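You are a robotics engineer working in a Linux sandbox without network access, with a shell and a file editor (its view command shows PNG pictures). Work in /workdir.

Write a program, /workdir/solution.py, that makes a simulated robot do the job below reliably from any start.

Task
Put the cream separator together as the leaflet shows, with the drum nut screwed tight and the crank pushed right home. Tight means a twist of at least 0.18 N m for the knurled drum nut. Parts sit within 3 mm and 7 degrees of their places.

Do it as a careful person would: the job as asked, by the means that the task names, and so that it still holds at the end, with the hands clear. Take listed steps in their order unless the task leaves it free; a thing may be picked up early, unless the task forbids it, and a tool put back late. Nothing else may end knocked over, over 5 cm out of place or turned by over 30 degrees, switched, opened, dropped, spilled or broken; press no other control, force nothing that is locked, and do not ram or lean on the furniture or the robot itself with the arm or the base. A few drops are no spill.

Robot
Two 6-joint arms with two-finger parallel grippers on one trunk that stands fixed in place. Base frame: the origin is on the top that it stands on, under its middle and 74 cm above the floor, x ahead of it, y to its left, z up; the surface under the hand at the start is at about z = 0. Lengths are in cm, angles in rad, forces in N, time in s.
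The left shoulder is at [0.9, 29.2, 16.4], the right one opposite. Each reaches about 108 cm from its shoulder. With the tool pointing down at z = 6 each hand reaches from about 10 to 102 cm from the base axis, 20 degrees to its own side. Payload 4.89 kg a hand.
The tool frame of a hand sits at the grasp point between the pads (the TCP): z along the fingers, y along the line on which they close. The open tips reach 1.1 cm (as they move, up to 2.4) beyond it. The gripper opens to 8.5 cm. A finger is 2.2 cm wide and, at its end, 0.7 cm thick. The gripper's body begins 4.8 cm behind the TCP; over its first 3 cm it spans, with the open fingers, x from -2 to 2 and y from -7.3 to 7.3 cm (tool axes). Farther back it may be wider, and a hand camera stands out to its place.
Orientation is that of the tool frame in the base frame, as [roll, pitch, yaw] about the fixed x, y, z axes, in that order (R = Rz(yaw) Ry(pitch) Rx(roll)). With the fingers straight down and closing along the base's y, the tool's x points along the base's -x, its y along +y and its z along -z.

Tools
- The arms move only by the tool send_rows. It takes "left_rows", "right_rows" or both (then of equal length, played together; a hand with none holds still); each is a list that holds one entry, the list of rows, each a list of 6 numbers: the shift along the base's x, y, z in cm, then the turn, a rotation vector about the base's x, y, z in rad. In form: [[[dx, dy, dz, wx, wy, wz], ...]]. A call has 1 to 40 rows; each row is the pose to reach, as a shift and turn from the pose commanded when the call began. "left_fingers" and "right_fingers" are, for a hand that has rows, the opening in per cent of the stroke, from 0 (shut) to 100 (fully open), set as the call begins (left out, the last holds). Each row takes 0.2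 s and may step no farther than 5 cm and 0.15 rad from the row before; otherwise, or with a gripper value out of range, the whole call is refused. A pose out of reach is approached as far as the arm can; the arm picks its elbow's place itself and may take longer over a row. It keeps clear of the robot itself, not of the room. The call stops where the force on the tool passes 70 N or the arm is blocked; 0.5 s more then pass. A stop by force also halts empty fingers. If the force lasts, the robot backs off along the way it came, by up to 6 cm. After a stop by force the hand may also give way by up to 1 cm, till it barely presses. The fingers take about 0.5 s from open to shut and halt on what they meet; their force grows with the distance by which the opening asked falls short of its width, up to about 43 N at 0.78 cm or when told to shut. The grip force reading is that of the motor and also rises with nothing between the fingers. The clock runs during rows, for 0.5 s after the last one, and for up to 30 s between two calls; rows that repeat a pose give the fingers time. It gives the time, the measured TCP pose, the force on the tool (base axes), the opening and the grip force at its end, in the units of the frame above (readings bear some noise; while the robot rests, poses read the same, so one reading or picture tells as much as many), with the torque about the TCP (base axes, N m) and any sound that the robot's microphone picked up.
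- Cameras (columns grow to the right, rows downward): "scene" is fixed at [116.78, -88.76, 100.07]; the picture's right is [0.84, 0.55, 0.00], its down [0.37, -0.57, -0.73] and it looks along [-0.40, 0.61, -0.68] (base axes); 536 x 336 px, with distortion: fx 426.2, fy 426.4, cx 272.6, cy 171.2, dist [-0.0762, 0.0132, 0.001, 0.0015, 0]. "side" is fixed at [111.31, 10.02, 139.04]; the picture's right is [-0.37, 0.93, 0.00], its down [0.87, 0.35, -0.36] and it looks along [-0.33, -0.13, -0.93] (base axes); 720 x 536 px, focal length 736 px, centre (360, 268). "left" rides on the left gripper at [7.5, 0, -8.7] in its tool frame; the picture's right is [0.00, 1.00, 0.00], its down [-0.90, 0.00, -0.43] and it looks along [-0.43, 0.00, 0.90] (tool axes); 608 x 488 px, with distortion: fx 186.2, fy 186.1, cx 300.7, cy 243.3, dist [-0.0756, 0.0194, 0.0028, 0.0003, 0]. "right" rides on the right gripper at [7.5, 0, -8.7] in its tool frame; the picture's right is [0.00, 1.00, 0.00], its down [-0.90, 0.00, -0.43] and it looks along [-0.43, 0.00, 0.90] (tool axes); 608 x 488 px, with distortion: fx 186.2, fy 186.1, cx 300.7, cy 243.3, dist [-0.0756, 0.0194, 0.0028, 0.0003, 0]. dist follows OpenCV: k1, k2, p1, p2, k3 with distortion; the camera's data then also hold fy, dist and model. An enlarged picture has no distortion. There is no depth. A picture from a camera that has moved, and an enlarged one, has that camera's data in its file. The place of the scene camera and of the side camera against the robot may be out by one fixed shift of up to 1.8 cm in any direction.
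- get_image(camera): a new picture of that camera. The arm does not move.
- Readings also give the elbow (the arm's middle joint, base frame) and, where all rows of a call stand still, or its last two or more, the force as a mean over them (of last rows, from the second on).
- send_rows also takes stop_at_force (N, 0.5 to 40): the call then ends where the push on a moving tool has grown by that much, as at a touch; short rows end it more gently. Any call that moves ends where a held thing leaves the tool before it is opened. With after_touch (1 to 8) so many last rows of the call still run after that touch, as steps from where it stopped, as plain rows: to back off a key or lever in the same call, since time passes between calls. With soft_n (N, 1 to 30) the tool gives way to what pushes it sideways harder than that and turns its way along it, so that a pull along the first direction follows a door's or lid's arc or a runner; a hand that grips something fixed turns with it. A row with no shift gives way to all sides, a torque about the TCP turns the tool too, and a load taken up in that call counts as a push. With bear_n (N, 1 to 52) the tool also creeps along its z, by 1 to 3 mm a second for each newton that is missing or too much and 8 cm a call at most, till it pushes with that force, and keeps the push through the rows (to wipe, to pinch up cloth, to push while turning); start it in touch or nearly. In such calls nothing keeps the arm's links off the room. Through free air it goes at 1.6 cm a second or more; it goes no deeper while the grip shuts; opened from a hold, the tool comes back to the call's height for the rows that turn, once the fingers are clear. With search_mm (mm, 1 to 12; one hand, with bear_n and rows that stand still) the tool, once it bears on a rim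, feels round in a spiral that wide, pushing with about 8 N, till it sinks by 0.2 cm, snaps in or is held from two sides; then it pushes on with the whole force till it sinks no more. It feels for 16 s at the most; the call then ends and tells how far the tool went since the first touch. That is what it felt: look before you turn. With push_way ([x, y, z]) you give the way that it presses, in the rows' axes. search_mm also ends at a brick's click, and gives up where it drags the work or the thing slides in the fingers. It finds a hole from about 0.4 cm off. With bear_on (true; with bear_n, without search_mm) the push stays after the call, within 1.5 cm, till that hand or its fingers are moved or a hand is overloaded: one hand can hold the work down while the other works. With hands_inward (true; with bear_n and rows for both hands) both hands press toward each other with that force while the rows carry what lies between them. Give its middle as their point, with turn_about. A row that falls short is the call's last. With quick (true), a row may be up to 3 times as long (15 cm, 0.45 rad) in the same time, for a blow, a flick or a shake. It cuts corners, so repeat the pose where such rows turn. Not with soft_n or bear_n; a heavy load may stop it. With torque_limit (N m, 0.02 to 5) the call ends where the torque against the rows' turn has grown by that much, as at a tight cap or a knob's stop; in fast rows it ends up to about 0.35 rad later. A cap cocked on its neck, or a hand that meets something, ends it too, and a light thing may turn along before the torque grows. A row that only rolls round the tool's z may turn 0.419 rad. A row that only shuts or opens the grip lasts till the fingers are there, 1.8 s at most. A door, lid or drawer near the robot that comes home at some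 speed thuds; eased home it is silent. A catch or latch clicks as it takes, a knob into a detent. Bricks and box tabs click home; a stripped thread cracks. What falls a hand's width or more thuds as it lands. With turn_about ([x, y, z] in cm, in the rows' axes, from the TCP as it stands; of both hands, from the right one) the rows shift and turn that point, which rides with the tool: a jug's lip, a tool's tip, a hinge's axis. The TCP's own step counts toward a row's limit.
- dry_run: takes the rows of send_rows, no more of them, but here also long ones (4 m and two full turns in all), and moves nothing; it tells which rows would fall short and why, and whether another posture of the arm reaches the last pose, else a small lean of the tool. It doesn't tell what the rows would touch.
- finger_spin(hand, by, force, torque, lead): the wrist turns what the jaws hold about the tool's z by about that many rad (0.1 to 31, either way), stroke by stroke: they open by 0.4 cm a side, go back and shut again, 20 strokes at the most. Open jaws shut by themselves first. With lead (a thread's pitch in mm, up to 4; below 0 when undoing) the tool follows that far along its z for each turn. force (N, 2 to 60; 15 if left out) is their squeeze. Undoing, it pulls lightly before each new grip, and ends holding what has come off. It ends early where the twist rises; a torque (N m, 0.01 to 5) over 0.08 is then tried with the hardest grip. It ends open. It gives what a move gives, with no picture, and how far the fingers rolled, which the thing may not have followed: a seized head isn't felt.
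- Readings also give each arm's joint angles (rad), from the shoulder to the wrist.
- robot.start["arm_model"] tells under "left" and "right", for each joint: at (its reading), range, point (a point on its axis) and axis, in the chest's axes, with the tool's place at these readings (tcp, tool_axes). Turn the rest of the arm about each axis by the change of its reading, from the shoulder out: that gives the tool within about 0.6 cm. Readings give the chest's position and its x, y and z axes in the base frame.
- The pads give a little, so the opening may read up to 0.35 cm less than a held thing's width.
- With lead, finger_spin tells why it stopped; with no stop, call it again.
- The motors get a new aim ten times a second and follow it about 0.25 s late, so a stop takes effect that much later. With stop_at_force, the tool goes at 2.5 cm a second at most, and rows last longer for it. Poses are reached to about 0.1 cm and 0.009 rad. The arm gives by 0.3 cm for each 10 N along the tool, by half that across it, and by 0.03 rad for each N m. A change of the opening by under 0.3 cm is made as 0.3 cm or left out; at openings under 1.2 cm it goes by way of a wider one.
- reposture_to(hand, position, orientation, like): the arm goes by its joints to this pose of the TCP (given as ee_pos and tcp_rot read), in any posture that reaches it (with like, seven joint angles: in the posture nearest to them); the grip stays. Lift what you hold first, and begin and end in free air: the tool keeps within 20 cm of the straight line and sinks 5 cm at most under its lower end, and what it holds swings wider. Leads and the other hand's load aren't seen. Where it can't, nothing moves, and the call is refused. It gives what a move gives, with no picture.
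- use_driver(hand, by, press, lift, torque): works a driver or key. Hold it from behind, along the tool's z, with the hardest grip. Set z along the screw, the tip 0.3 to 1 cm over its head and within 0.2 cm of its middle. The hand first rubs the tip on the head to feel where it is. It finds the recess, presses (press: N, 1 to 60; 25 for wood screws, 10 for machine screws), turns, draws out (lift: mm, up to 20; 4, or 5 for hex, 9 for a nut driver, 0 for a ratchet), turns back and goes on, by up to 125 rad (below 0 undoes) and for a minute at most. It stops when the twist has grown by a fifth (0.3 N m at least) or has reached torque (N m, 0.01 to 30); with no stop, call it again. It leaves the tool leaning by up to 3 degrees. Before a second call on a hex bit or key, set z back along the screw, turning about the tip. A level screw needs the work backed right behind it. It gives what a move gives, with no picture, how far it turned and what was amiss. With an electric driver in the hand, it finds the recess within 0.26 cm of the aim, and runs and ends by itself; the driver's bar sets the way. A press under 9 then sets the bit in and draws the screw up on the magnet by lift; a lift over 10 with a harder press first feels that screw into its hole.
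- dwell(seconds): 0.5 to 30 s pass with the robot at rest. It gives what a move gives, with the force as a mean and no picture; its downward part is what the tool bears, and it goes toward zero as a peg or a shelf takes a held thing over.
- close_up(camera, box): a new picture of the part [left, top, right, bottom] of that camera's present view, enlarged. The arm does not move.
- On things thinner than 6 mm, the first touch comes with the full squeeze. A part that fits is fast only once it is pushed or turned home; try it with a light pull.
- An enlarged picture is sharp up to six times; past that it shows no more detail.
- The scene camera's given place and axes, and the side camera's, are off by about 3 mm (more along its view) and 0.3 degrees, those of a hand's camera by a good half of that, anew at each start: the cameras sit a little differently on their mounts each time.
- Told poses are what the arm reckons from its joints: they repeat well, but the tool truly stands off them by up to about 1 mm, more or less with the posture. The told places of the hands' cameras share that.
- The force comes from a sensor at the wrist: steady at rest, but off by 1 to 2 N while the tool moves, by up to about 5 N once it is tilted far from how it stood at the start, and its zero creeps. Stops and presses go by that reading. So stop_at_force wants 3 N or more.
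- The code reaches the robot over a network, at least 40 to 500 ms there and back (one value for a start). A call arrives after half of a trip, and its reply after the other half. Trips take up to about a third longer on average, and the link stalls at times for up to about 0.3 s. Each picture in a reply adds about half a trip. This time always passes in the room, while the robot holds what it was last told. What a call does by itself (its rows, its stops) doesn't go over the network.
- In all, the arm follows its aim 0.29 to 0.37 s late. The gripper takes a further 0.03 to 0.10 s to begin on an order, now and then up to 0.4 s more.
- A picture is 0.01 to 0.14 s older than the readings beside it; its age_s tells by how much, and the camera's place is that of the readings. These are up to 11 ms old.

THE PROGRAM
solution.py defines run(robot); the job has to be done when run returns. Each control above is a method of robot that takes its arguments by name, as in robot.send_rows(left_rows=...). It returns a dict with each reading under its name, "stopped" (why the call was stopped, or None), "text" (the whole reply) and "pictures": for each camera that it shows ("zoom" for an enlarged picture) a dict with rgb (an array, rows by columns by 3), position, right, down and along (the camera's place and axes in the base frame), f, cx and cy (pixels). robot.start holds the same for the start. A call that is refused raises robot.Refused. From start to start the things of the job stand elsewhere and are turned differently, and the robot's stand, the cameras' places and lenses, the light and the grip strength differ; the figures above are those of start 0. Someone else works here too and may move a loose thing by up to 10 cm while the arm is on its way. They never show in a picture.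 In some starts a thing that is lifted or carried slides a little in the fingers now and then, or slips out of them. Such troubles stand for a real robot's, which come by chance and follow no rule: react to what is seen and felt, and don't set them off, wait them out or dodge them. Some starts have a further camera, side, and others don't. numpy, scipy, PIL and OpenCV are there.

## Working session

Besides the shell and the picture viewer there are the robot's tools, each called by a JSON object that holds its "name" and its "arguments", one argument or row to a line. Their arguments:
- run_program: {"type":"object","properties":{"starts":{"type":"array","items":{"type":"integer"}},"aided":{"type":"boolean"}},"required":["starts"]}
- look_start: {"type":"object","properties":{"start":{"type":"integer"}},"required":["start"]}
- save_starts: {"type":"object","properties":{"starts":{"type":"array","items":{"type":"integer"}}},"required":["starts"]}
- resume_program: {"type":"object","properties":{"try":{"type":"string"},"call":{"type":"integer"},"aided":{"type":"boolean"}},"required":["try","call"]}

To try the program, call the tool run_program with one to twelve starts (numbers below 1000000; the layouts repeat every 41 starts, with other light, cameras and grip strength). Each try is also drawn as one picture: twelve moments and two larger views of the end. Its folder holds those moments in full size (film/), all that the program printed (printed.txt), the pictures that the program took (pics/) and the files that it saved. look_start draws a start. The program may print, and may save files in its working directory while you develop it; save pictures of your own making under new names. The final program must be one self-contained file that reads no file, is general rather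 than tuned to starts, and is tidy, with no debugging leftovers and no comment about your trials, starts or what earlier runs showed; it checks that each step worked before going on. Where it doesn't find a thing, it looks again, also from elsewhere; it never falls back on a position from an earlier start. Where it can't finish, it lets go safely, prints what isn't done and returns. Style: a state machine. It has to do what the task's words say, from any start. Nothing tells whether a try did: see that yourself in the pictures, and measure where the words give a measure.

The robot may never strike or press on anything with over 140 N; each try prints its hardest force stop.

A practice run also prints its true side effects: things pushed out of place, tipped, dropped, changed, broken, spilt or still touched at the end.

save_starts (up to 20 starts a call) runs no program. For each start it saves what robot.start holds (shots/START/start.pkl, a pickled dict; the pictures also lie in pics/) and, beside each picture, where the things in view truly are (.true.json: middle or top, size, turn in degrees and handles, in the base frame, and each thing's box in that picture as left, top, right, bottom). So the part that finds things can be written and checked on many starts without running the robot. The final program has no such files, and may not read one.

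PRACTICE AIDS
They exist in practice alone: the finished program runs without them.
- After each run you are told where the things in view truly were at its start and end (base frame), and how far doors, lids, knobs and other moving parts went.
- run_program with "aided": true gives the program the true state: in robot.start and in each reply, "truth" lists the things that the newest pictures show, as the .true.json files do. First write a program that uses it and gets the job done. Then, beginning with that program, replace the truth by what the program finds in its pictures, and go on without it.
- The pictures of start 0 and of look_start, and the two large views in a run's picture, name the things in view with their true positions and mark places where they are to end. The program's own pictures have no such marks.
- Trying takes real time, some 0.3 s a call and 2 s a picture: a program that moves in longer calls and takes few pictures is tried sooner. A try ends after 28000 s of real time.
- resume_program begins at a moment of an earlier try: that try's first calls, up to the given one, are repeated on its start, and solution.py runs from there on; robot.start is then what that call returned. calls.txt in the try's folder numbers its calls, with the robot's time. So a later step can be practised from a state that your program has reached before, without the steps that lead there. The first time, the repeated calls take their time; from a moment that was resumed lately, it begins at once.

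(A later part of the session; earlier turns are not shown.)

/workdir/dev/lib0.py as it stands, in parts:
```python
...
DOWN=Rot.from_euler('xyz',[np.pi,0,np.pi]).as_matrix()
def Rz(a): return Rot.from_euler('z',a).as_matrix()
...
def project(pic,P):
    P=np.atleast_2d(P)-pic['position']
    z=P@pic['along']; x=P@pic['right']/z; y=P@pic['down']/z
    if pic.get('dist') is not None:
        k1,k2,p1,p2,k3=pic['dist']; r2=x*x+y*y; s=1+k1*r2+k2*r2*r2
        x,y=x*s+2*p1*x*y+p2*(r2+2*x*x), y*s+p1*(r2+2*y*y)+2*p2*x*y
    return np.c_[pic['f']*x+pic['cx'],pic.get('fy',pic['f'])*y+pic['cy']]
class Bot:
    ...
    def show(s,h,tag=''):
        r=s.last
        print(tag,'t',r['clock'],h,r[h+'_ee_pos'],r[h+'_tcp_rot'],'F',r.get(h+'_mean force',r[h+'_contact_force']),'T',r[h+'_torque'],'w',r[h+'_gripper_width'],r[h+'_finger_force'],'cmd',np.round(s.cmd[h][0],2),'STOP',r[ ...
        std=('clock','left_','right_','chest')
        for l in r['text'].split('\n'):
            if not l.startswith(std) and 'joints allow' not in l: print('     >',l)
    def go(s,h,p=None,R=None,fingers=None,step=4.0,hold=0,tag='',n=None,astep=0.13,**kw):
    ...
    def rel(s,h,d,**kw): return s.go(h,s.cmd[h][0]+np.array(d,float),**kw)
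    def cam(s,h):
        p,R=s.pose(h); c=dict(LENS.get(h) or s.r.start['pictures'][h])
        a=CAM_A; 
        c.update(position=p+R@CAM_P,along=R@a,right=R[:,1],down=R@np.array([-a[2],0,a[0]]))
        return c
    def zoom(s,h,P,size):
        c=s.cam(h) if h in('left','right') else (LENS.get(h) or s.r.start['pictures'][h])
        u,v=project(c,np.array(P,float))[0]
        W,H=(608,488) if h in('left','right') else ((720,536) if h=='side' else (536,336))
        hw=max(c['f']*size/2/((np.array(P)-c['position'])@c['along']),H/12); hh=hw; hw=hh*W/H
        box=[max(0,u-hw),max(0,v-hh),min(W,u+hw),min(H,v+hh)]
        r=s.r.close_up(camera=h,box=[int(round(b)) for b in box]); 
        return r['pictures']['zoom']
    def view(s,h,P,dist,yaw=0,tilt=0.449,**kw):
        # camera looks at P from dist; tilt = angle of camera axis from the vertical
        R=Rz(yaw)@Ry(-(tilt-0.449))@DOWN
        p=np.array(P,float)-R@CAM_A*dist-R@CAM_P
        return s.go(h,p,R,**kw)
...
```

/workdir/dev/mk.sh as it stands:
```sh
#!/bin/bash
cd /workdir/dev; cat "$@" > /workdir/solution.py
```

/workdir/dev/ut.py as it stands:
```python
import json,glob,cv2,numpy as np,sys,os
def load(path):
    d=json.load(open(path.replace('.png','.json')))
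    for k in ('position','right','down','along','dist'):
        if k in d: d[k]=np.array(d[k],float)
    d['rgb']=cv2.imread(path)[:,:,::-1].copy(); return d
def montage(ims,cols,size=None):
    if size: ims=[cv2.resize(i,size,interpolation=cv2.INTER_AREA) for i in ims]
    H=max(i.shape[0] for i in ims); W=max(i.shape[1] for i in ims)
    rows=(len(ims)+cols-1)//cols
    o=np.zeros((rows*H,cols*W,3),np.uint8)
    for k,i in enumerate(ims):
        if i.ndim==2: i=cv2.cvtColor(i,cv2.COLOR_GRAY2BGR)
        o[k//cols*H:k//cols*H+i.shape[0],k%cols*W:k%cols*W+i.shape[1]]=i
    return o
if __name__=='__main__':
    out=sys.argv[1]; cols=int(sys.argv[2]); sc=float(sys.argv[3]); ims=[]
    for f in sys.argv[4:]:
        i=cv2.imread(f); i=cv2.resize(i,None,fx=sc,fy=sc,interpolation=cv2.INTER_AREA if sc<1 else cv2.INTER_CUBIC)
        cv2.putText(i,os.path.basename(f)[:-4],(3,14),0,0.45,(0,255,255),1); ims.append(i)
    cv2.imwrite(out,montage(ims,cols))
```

View /workdir/pics/m.png

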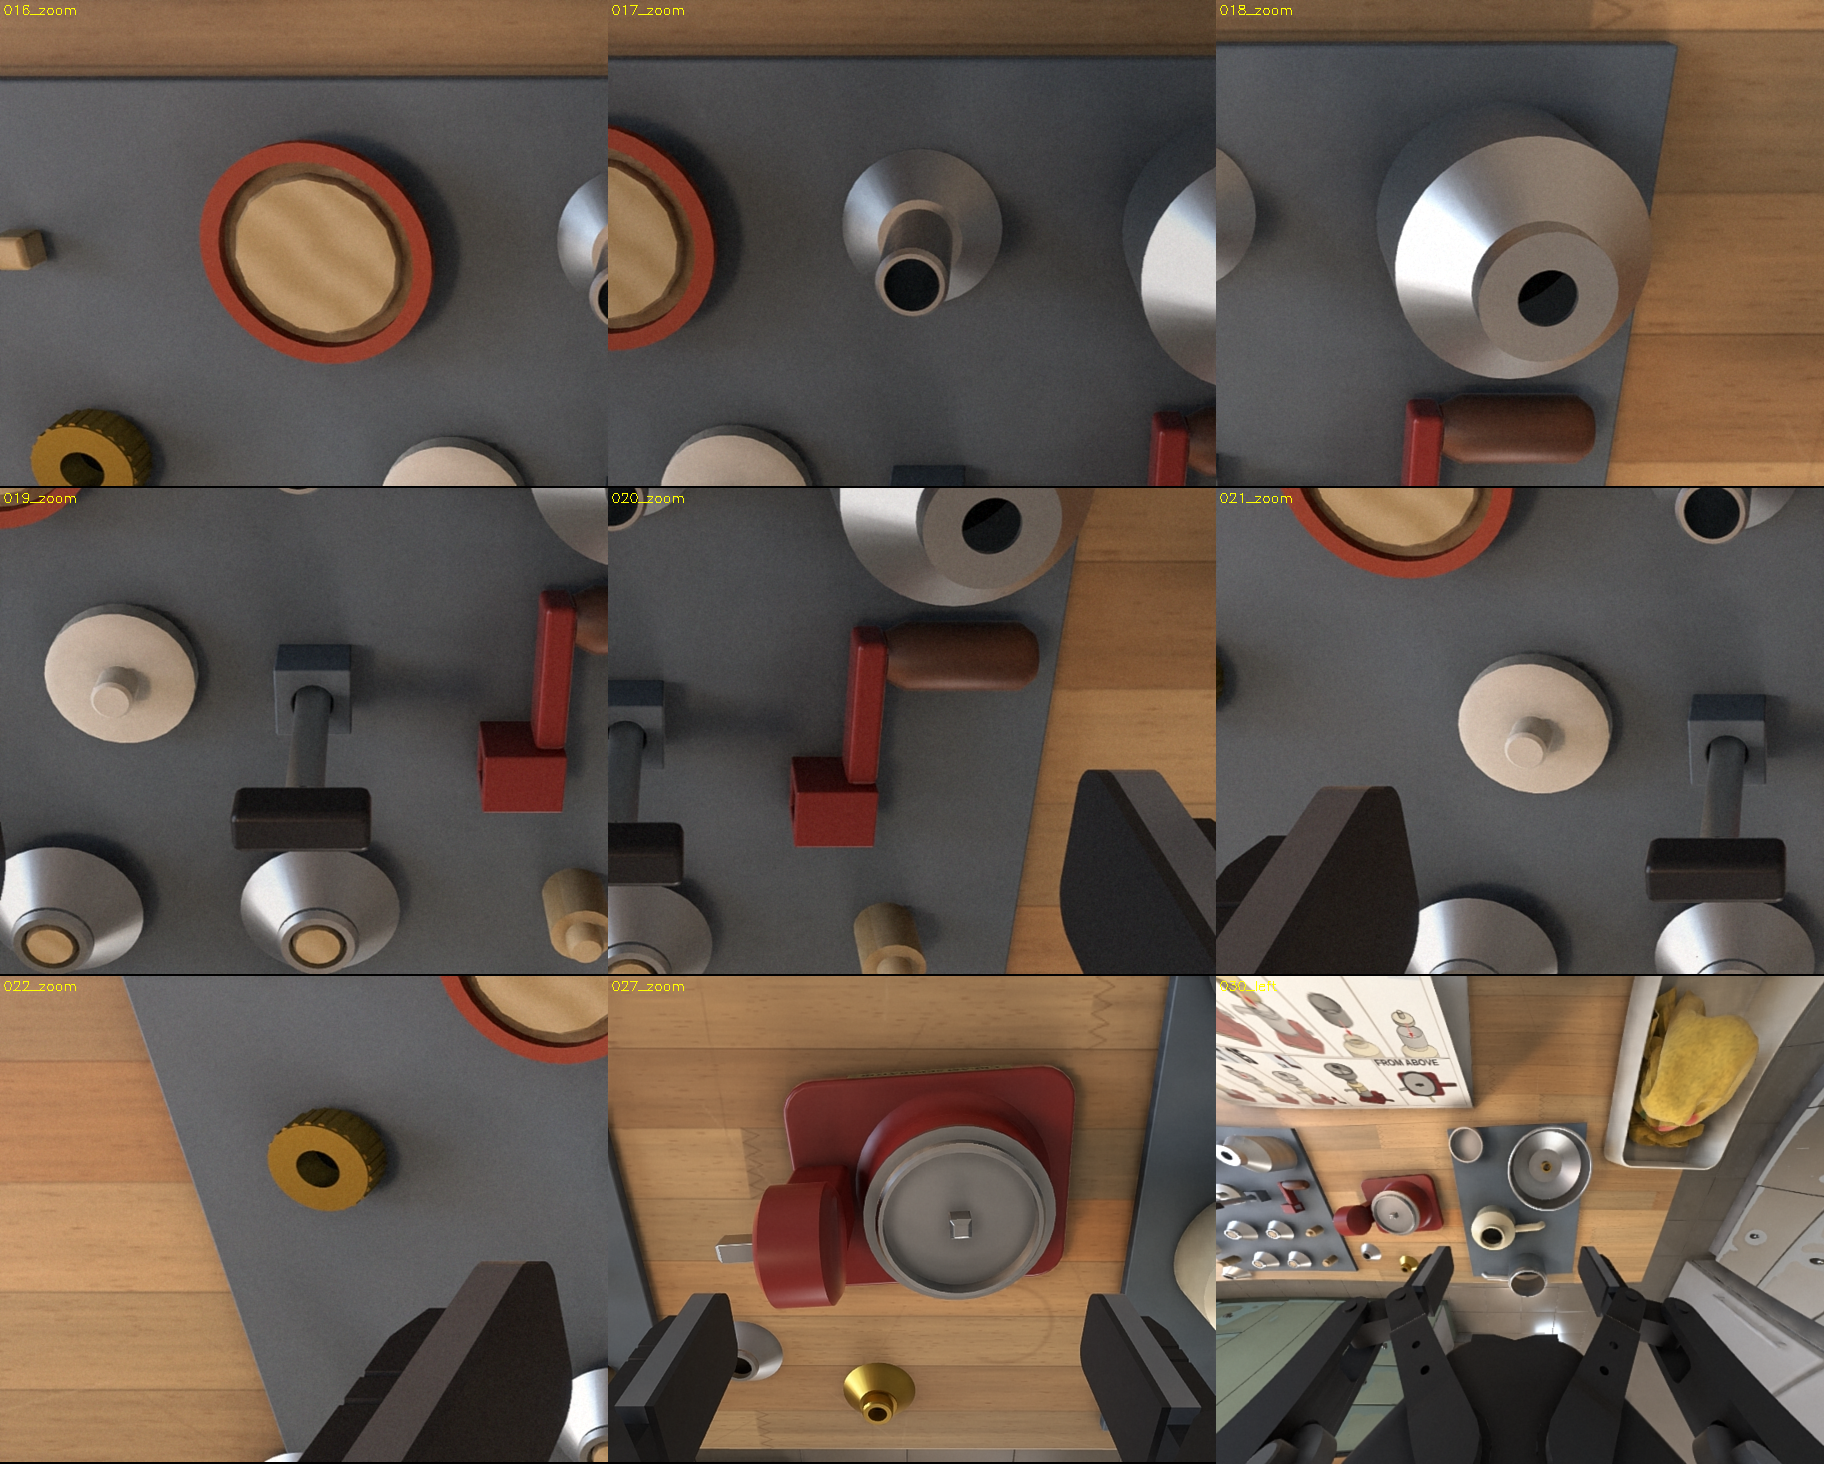

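```bash
cd /workdir; cat > dev/ortho.py <<'E'
import sys,pickle; sys.path.insert(0,'dev')
from ut import *
exec(open('dev/lib0.py').read())
def ortho(p,x0,x1,y0,y1,z,res):
    X,Y=np.meshgrid(np.arange(x0,x1,res),np.arange(y0,y1,res),indexing='ij')
    uv=project(p,np.c_[X.ravel(),Y.ravel(),np.full(X.size,z)]).reshape(*X.shape,2).astype(np.float32)
    return cv2.remap(p['rgb'],uv[...,0],uv[...,1],cv2.INTER_CUBIC)[:,:,::-1].copy()
if __name__=='__main__':
  for k in range(5):
    ims=[]
    for s in range(k*8,k*8+8):
        d=pickle.load(open(f'shots/{s}/start.pkl','rb'))
        o=ortho(d['pictures']['side'],14,84,-62,62,2,0.135)
        cv2.putText(o,str(s),(5,25),0,0.9,(0,255,255),2); ims.append(o)
    cv2.imwrite(f'pics/ov{k}.png',montage(ims,2))
E
python3 dev/ortho.py
```

```text
(no output)
```

View /workdir/pics/ov0.png

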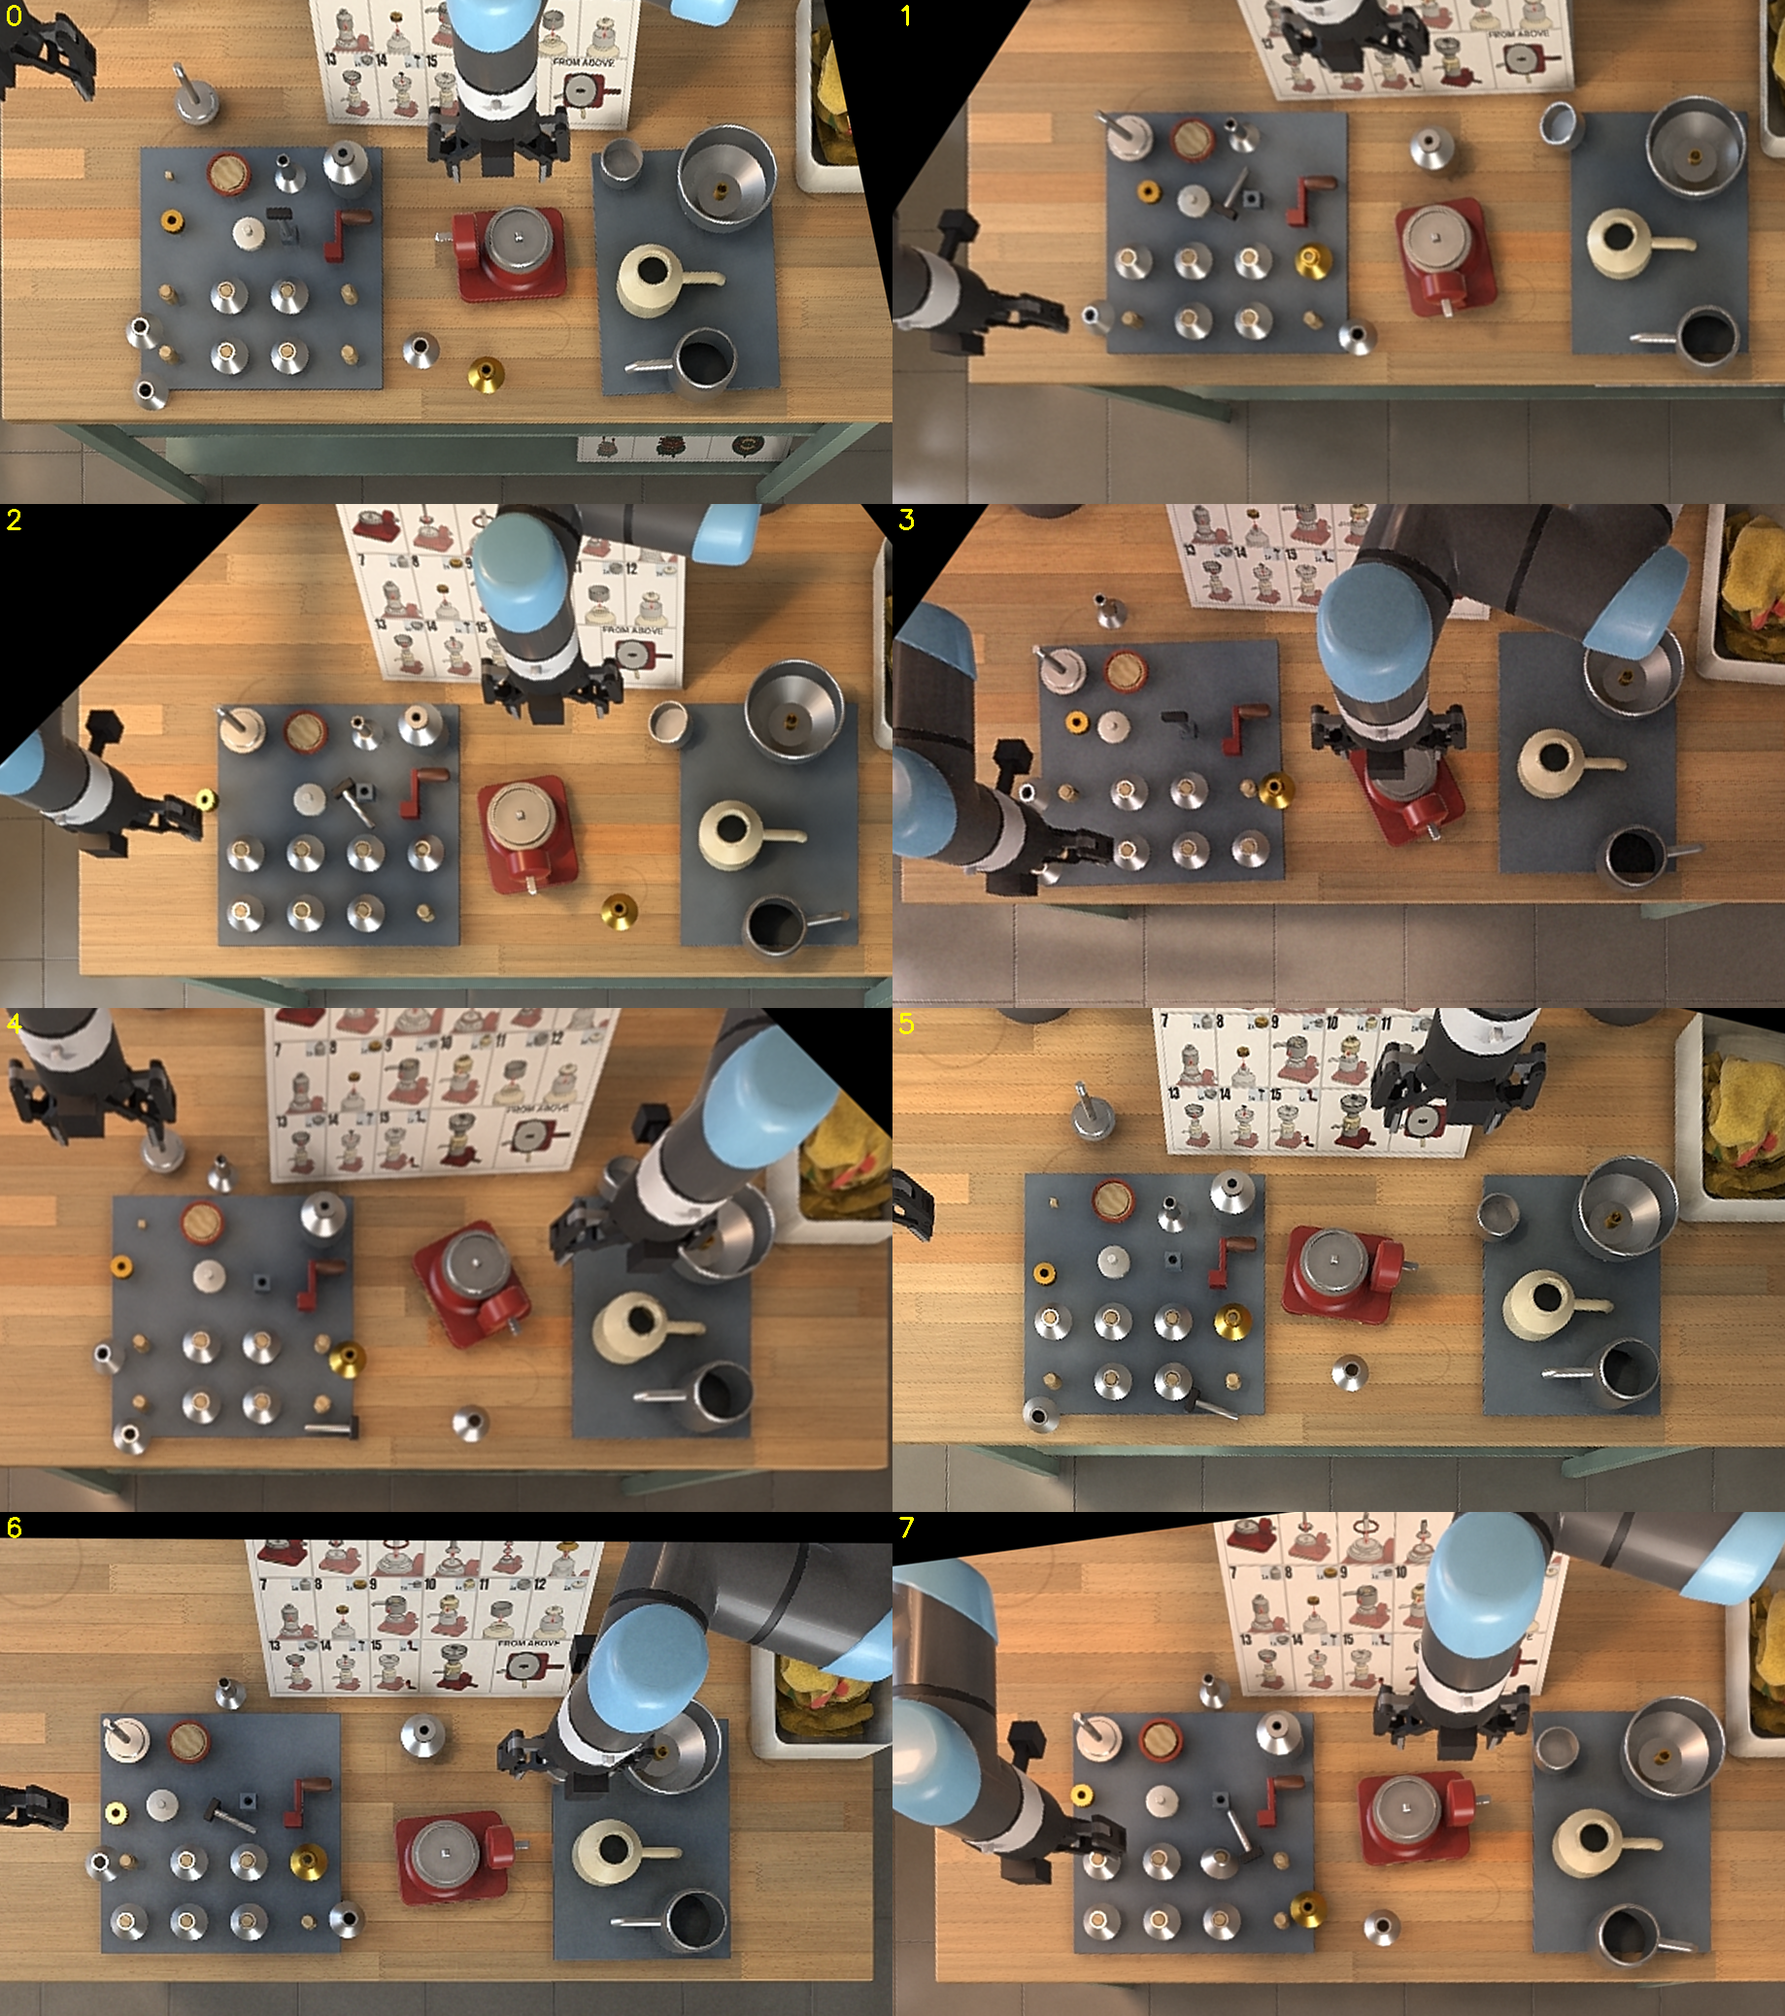

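View /workdir/pics/ov2.png

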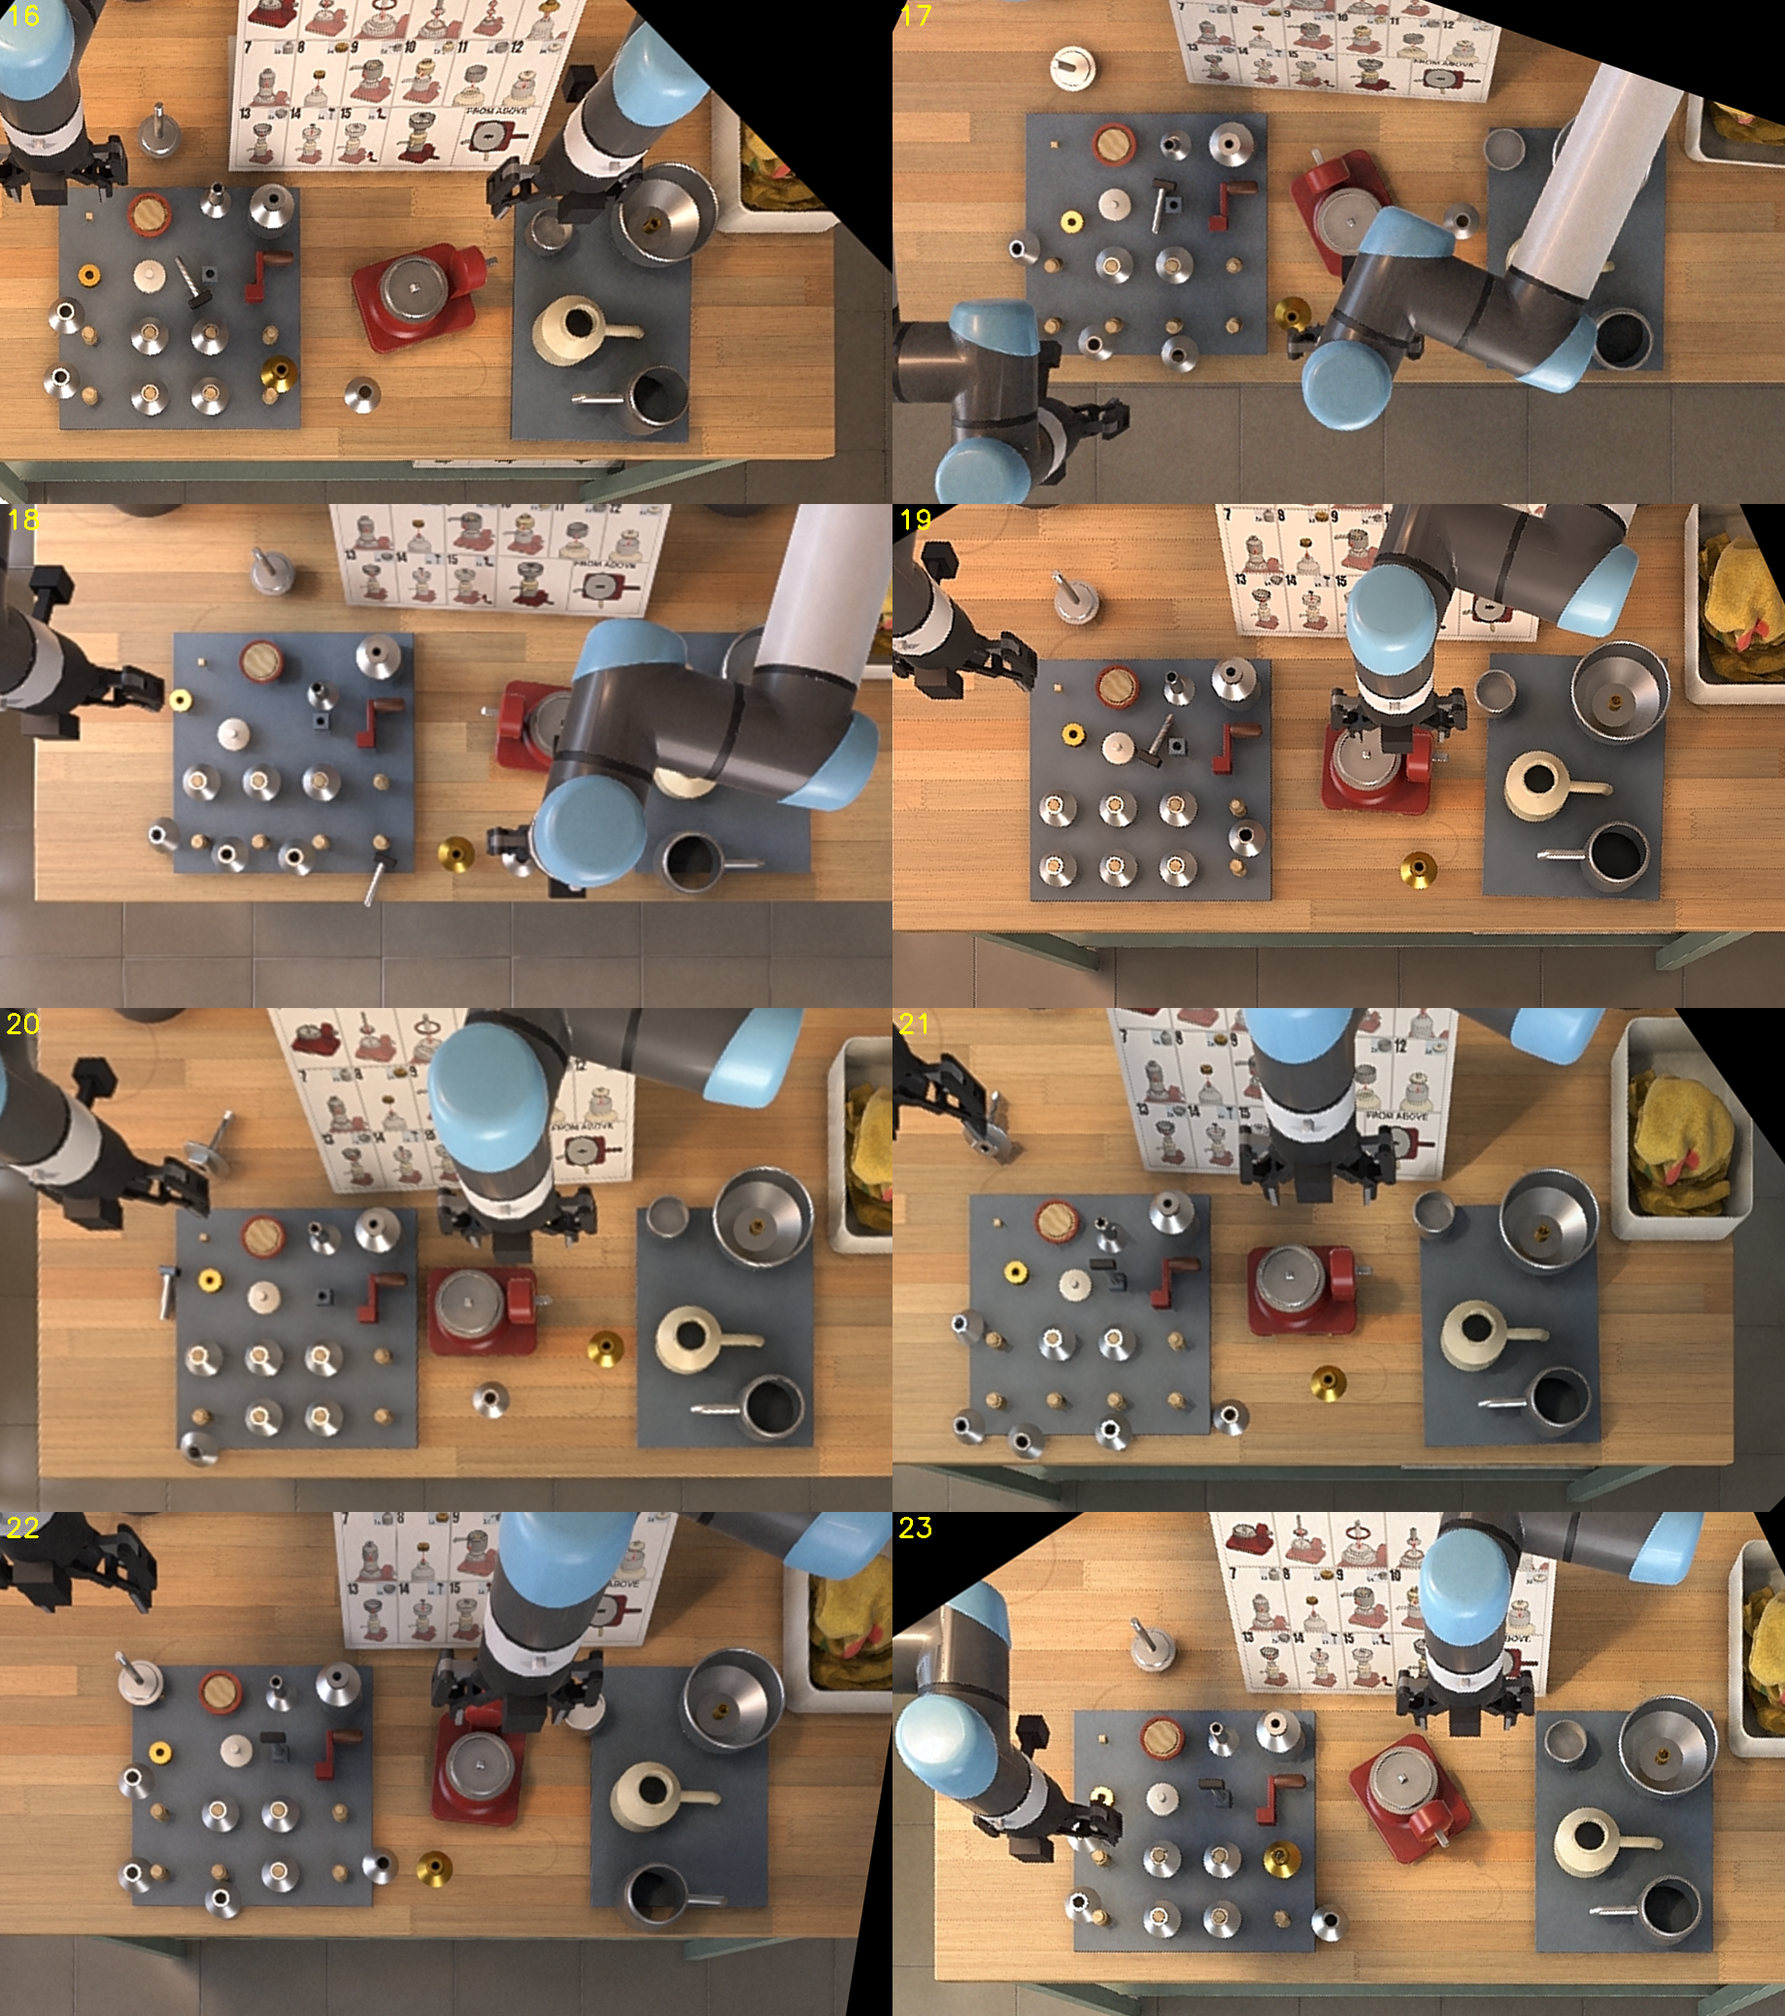

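```bash
cd /workdir/dev; cat > e2.py <<'E'
def run(robot):
    b=Bot(robot); t0=time.time()
    b.go('left',[55,30,38])
    b.view('left',[55,-8,32],30,-np.pi/2,np.pi/2,hold=2)
    b.go('right',[55,-8,30],Rz(np.pi/2)@DOWN,hold=2)
    b.zoom('left',[55,-8,40],36)
    for f in (100,60,25,0):
        b.go('right',fingers=f,hold=4); b.zoom('left',[55,-8,34],16)
        b.zoom('right',[55,-8,29],12)
    b.go('right',R=DOWN,fingers=25,hold=2); b.zoom('left',[53,-8,40],36); b.zoom('left',[55,-8,34],16)
    b.go('right',[50,-52,25]); b.go('right',[50,-52,5])
    for f in (100,80,60,45,30,15,0):
        b.go('right',[50,-52,3.5],fingers=f,hold=3)
        b.go('right',[50,-52,0.5],step=0.15,stop_at_force=4,tag='touch')
        b.last=robot.dwell(seconds=0.5); b.show('right','dwell')
        b.rel('right',[0,0,0],hold=2,tag='zero')
        b.rel('right',[0,0,0.1],hold=2,tag='up.1')
    b.go('right',[50,-52,10],fingers=100)
    b.go('right',[50,-52,0.5],step=1,stop_at_force=4,tag='fast touch')
    b.go('right',[50,-52,10])
    print(time.time()-t0)
E
./mk.sh lib0.py e2.py
```

```text
(no output)
```

{"name": "run_program", "arguments": {
  "starts": [0],
  "aided": true
}}

```text
start 0: the program ran to its end; ended at 101 s after 59 calls; force stops 0; side effects: none; picture: runs/006_start0/film.png
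truly, at the start (base frame, cm): separator stand middle [50.5, 7.9, 5.2], turned -86.0 degrees; drum bottom middle [29.4, -34.7, 4.9], turned 5.0 degrees; drum seal middle [39.4, -30.2, 1.9], turned 90.0 degrees; milk distributor middle [39.4, -21.8, 3.1], turned 90.0 degrees; cone disc middle [69.4, -41.7, 1.3], turned -25.0 degrees; cone disc middle [64.6, -30.2, 2.5], turned 90.0 degrees; cone disc middle [64.6, -21.8, 2.5], turned 90.0 degrees; cone disc middle [63.3, -3.6, 0.8], turned 178.0 degrees; cone disc middle [60.8, -42.4, 1.6], turned 70.0 degrees; cone disc middle [56.2, -30.2, 2.5], turned 90.0 degrees; cone disc middle [56.2, -21.8, 2.5], turned 90.0 degrees; brass cone middle [66.8, 5.6, 1.1], turned 143.0 degrees; drum hood middle [39.4, -13.4, 4.0], turned 90.0 degrees; milk float middle [47.5, -27.5, 1.8], turned -82.0 degrees; milk stopper middle [47.8, -21.8, 4.6], turned 90.0 degrees; separator crank middle [47.9, -13.5, 1.8], turned 90.0 degrees
truly, at the end (base frame, cm): separator stand middle [50.5, 7.9, 5.2], turned -86.0 degrees; drum bottom middle [29.4, -34.7, 4.9], turned 5.0 degrees; drum seal middle [39.4, -30.2, 1.9], turned 90.0 degrees; milk distributor middle [39.4, -21.8, 3.1], turned 90.0 degrees; cone disc middle [69.4, -41.7, 1.3], turned -25.0 degrees; cone disc middle [64.6, -30.2, 2.5], turned 90.0 degrees; cone disc middle [64.6, -21.8, 2.5], turned 90.0 degrees; cone disc middle [63.3, -3.6, 0.8], turned 178.0 degrees; cone disc middle [60.8, -42.4, 1.6], turned 70.0 degrees; cone disc middle [56.2, -30.2, 2.5], turned 90.0 degrees; cone disc middle [56.2, -21.8, 2.5], turned 90.0 degrees; brass cone middle [66.8, 5.6, 1.1], turned 143.0 degrees; drum hood middle [39.4, -13.4, 4.0], turned 90.0 degrees; milk float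 middle [47.5, -27.5, 1.8], turned -82.0 degrees; milk stopper middle [47.8, -21.8, 4.6], turned 90.0 degrees; separator crank middle [47.9, -13.5, 1.8], turned 90.0 degrees
n row 10 (right hand): the force on the tool changed by as much as was asked; the commanded pose now lies on the row's line, as far along as the tool got
dwell t 81.9 right [49.94, -51.97, 2.42] [-3.142, 0.004, -3.14] F [0.07, -0.23, 0.35] T [0.05, 0.02, 0.02] w 1.23 0.1 cmd [ 49.95 -51.97   2.42] STOP None
zero t 83.5 right [49.94, -51.97, 2.42] [-3.142, 0.002, -3.14] F [-0.03, -0.23, 0.28] T [0.04, 0.0, 0.02] w 1.23 0.0 cmd [ 49.95 -51.97   2.42] STOP None
up.1 t 84.9 right [49.93, -52.01, 2.53] [-3.142, 0.004, -3.14] F [-0.05, -0.23, 0.05] T [0.05, -0.02, 0.01] w 1.23 0.1 cmd [ 49.95 -51.97   2.52] STOP None
 t 86.6 right [49.96, -52.07, 3.5] [-3.142, 0.004, -3.14] F [0.02, -0.26, -0.11] T [0.05, 0.02, -0.01] w 0.0 30.9 cmd [ 50.  -52.    3.5] STOP None
touch t 89.2 right [49.98, -52.06, 2.39] [-3.142, 0.002, -3.14] F [0.0, -0.3, 0.6] T [0.02, -0.04, 0.02] w 0.0 30.5 cmd [ 49.98 -52.06   2.39] STOP stopped in row 10 (right hand): the force on the tool changed by as much as was asked; the commanded pose now lies on the row's line, as far along as the tool got
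     > stopped in row 10 (right hand): the force on the tool changed by as much as was asked; the commanded pose now lies on the row's line, as far along as the tool got
dwell t 90.5 right [49.97, -52.05, 2.39] [-3.142, 0.004, -3.14] F [-0.16, -0.22, 0.35] T [0.04, -0.04, 0.02] w 0.0 30.9 cmd [ 49.98 -52.06   2.39] STOP None
zero t 91.9 right [49.97, -52.05, 2.39] [-3.142, 0.004, -3.14] F [-0.24, -0.17, 0.33] T [0.03, -0.03, 0.02] w 0.0 31.1 cmd [ 49.98 -52.06   2.39] STOP None
up.1 t 93.3 right [49.97, -52.04, 2.49] [-3.142, 0.004, -3.14] F [0.02, -0.23, 0.17] T [0.03, 0.0, 0.01] w 0.0 31.0 cmd [ 49.98 -52.06   2.49] STOP None
 t 94.6 right [50.01, -51.94, 10.01] [-3.14, 0.004, -3.14] F [-0.2, 0.1, -0.3] T [-0.02, -0.03, -0.01] w 8.5 0.0 cmd [ 50. -52.  10.] STOP None
fast touch t 99.3 right [50.04, -51.98, 1.07] [-3.142, 0.0, -3.14] F [-0.2, -0.4, 1.0] T [0.06, -0.02, 0.0] w 8.5 0.4 cmd [ 50.04 -51.98   1.07] STOP stopped in row 10 (right hand): the force on the tool changed by as much as was asked; the commanded pose now lies on the row's line, as far along as the tool got
     > stopped in row 10 (right hand): the force on the tool changed by as much as was asked; the commanded pose now lies on the row's line, as far along as the tool got
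 t 100.7 right [49.94, -51.98, 9.99] [-3.14, 0.0, -3.14] F [-0.1, -0.2, -0.1] T [0.02, -0.01, 0.01] w 8.5 0.0 cmd [ 50. -52.  10.] STOP None
80.13635659217834
```

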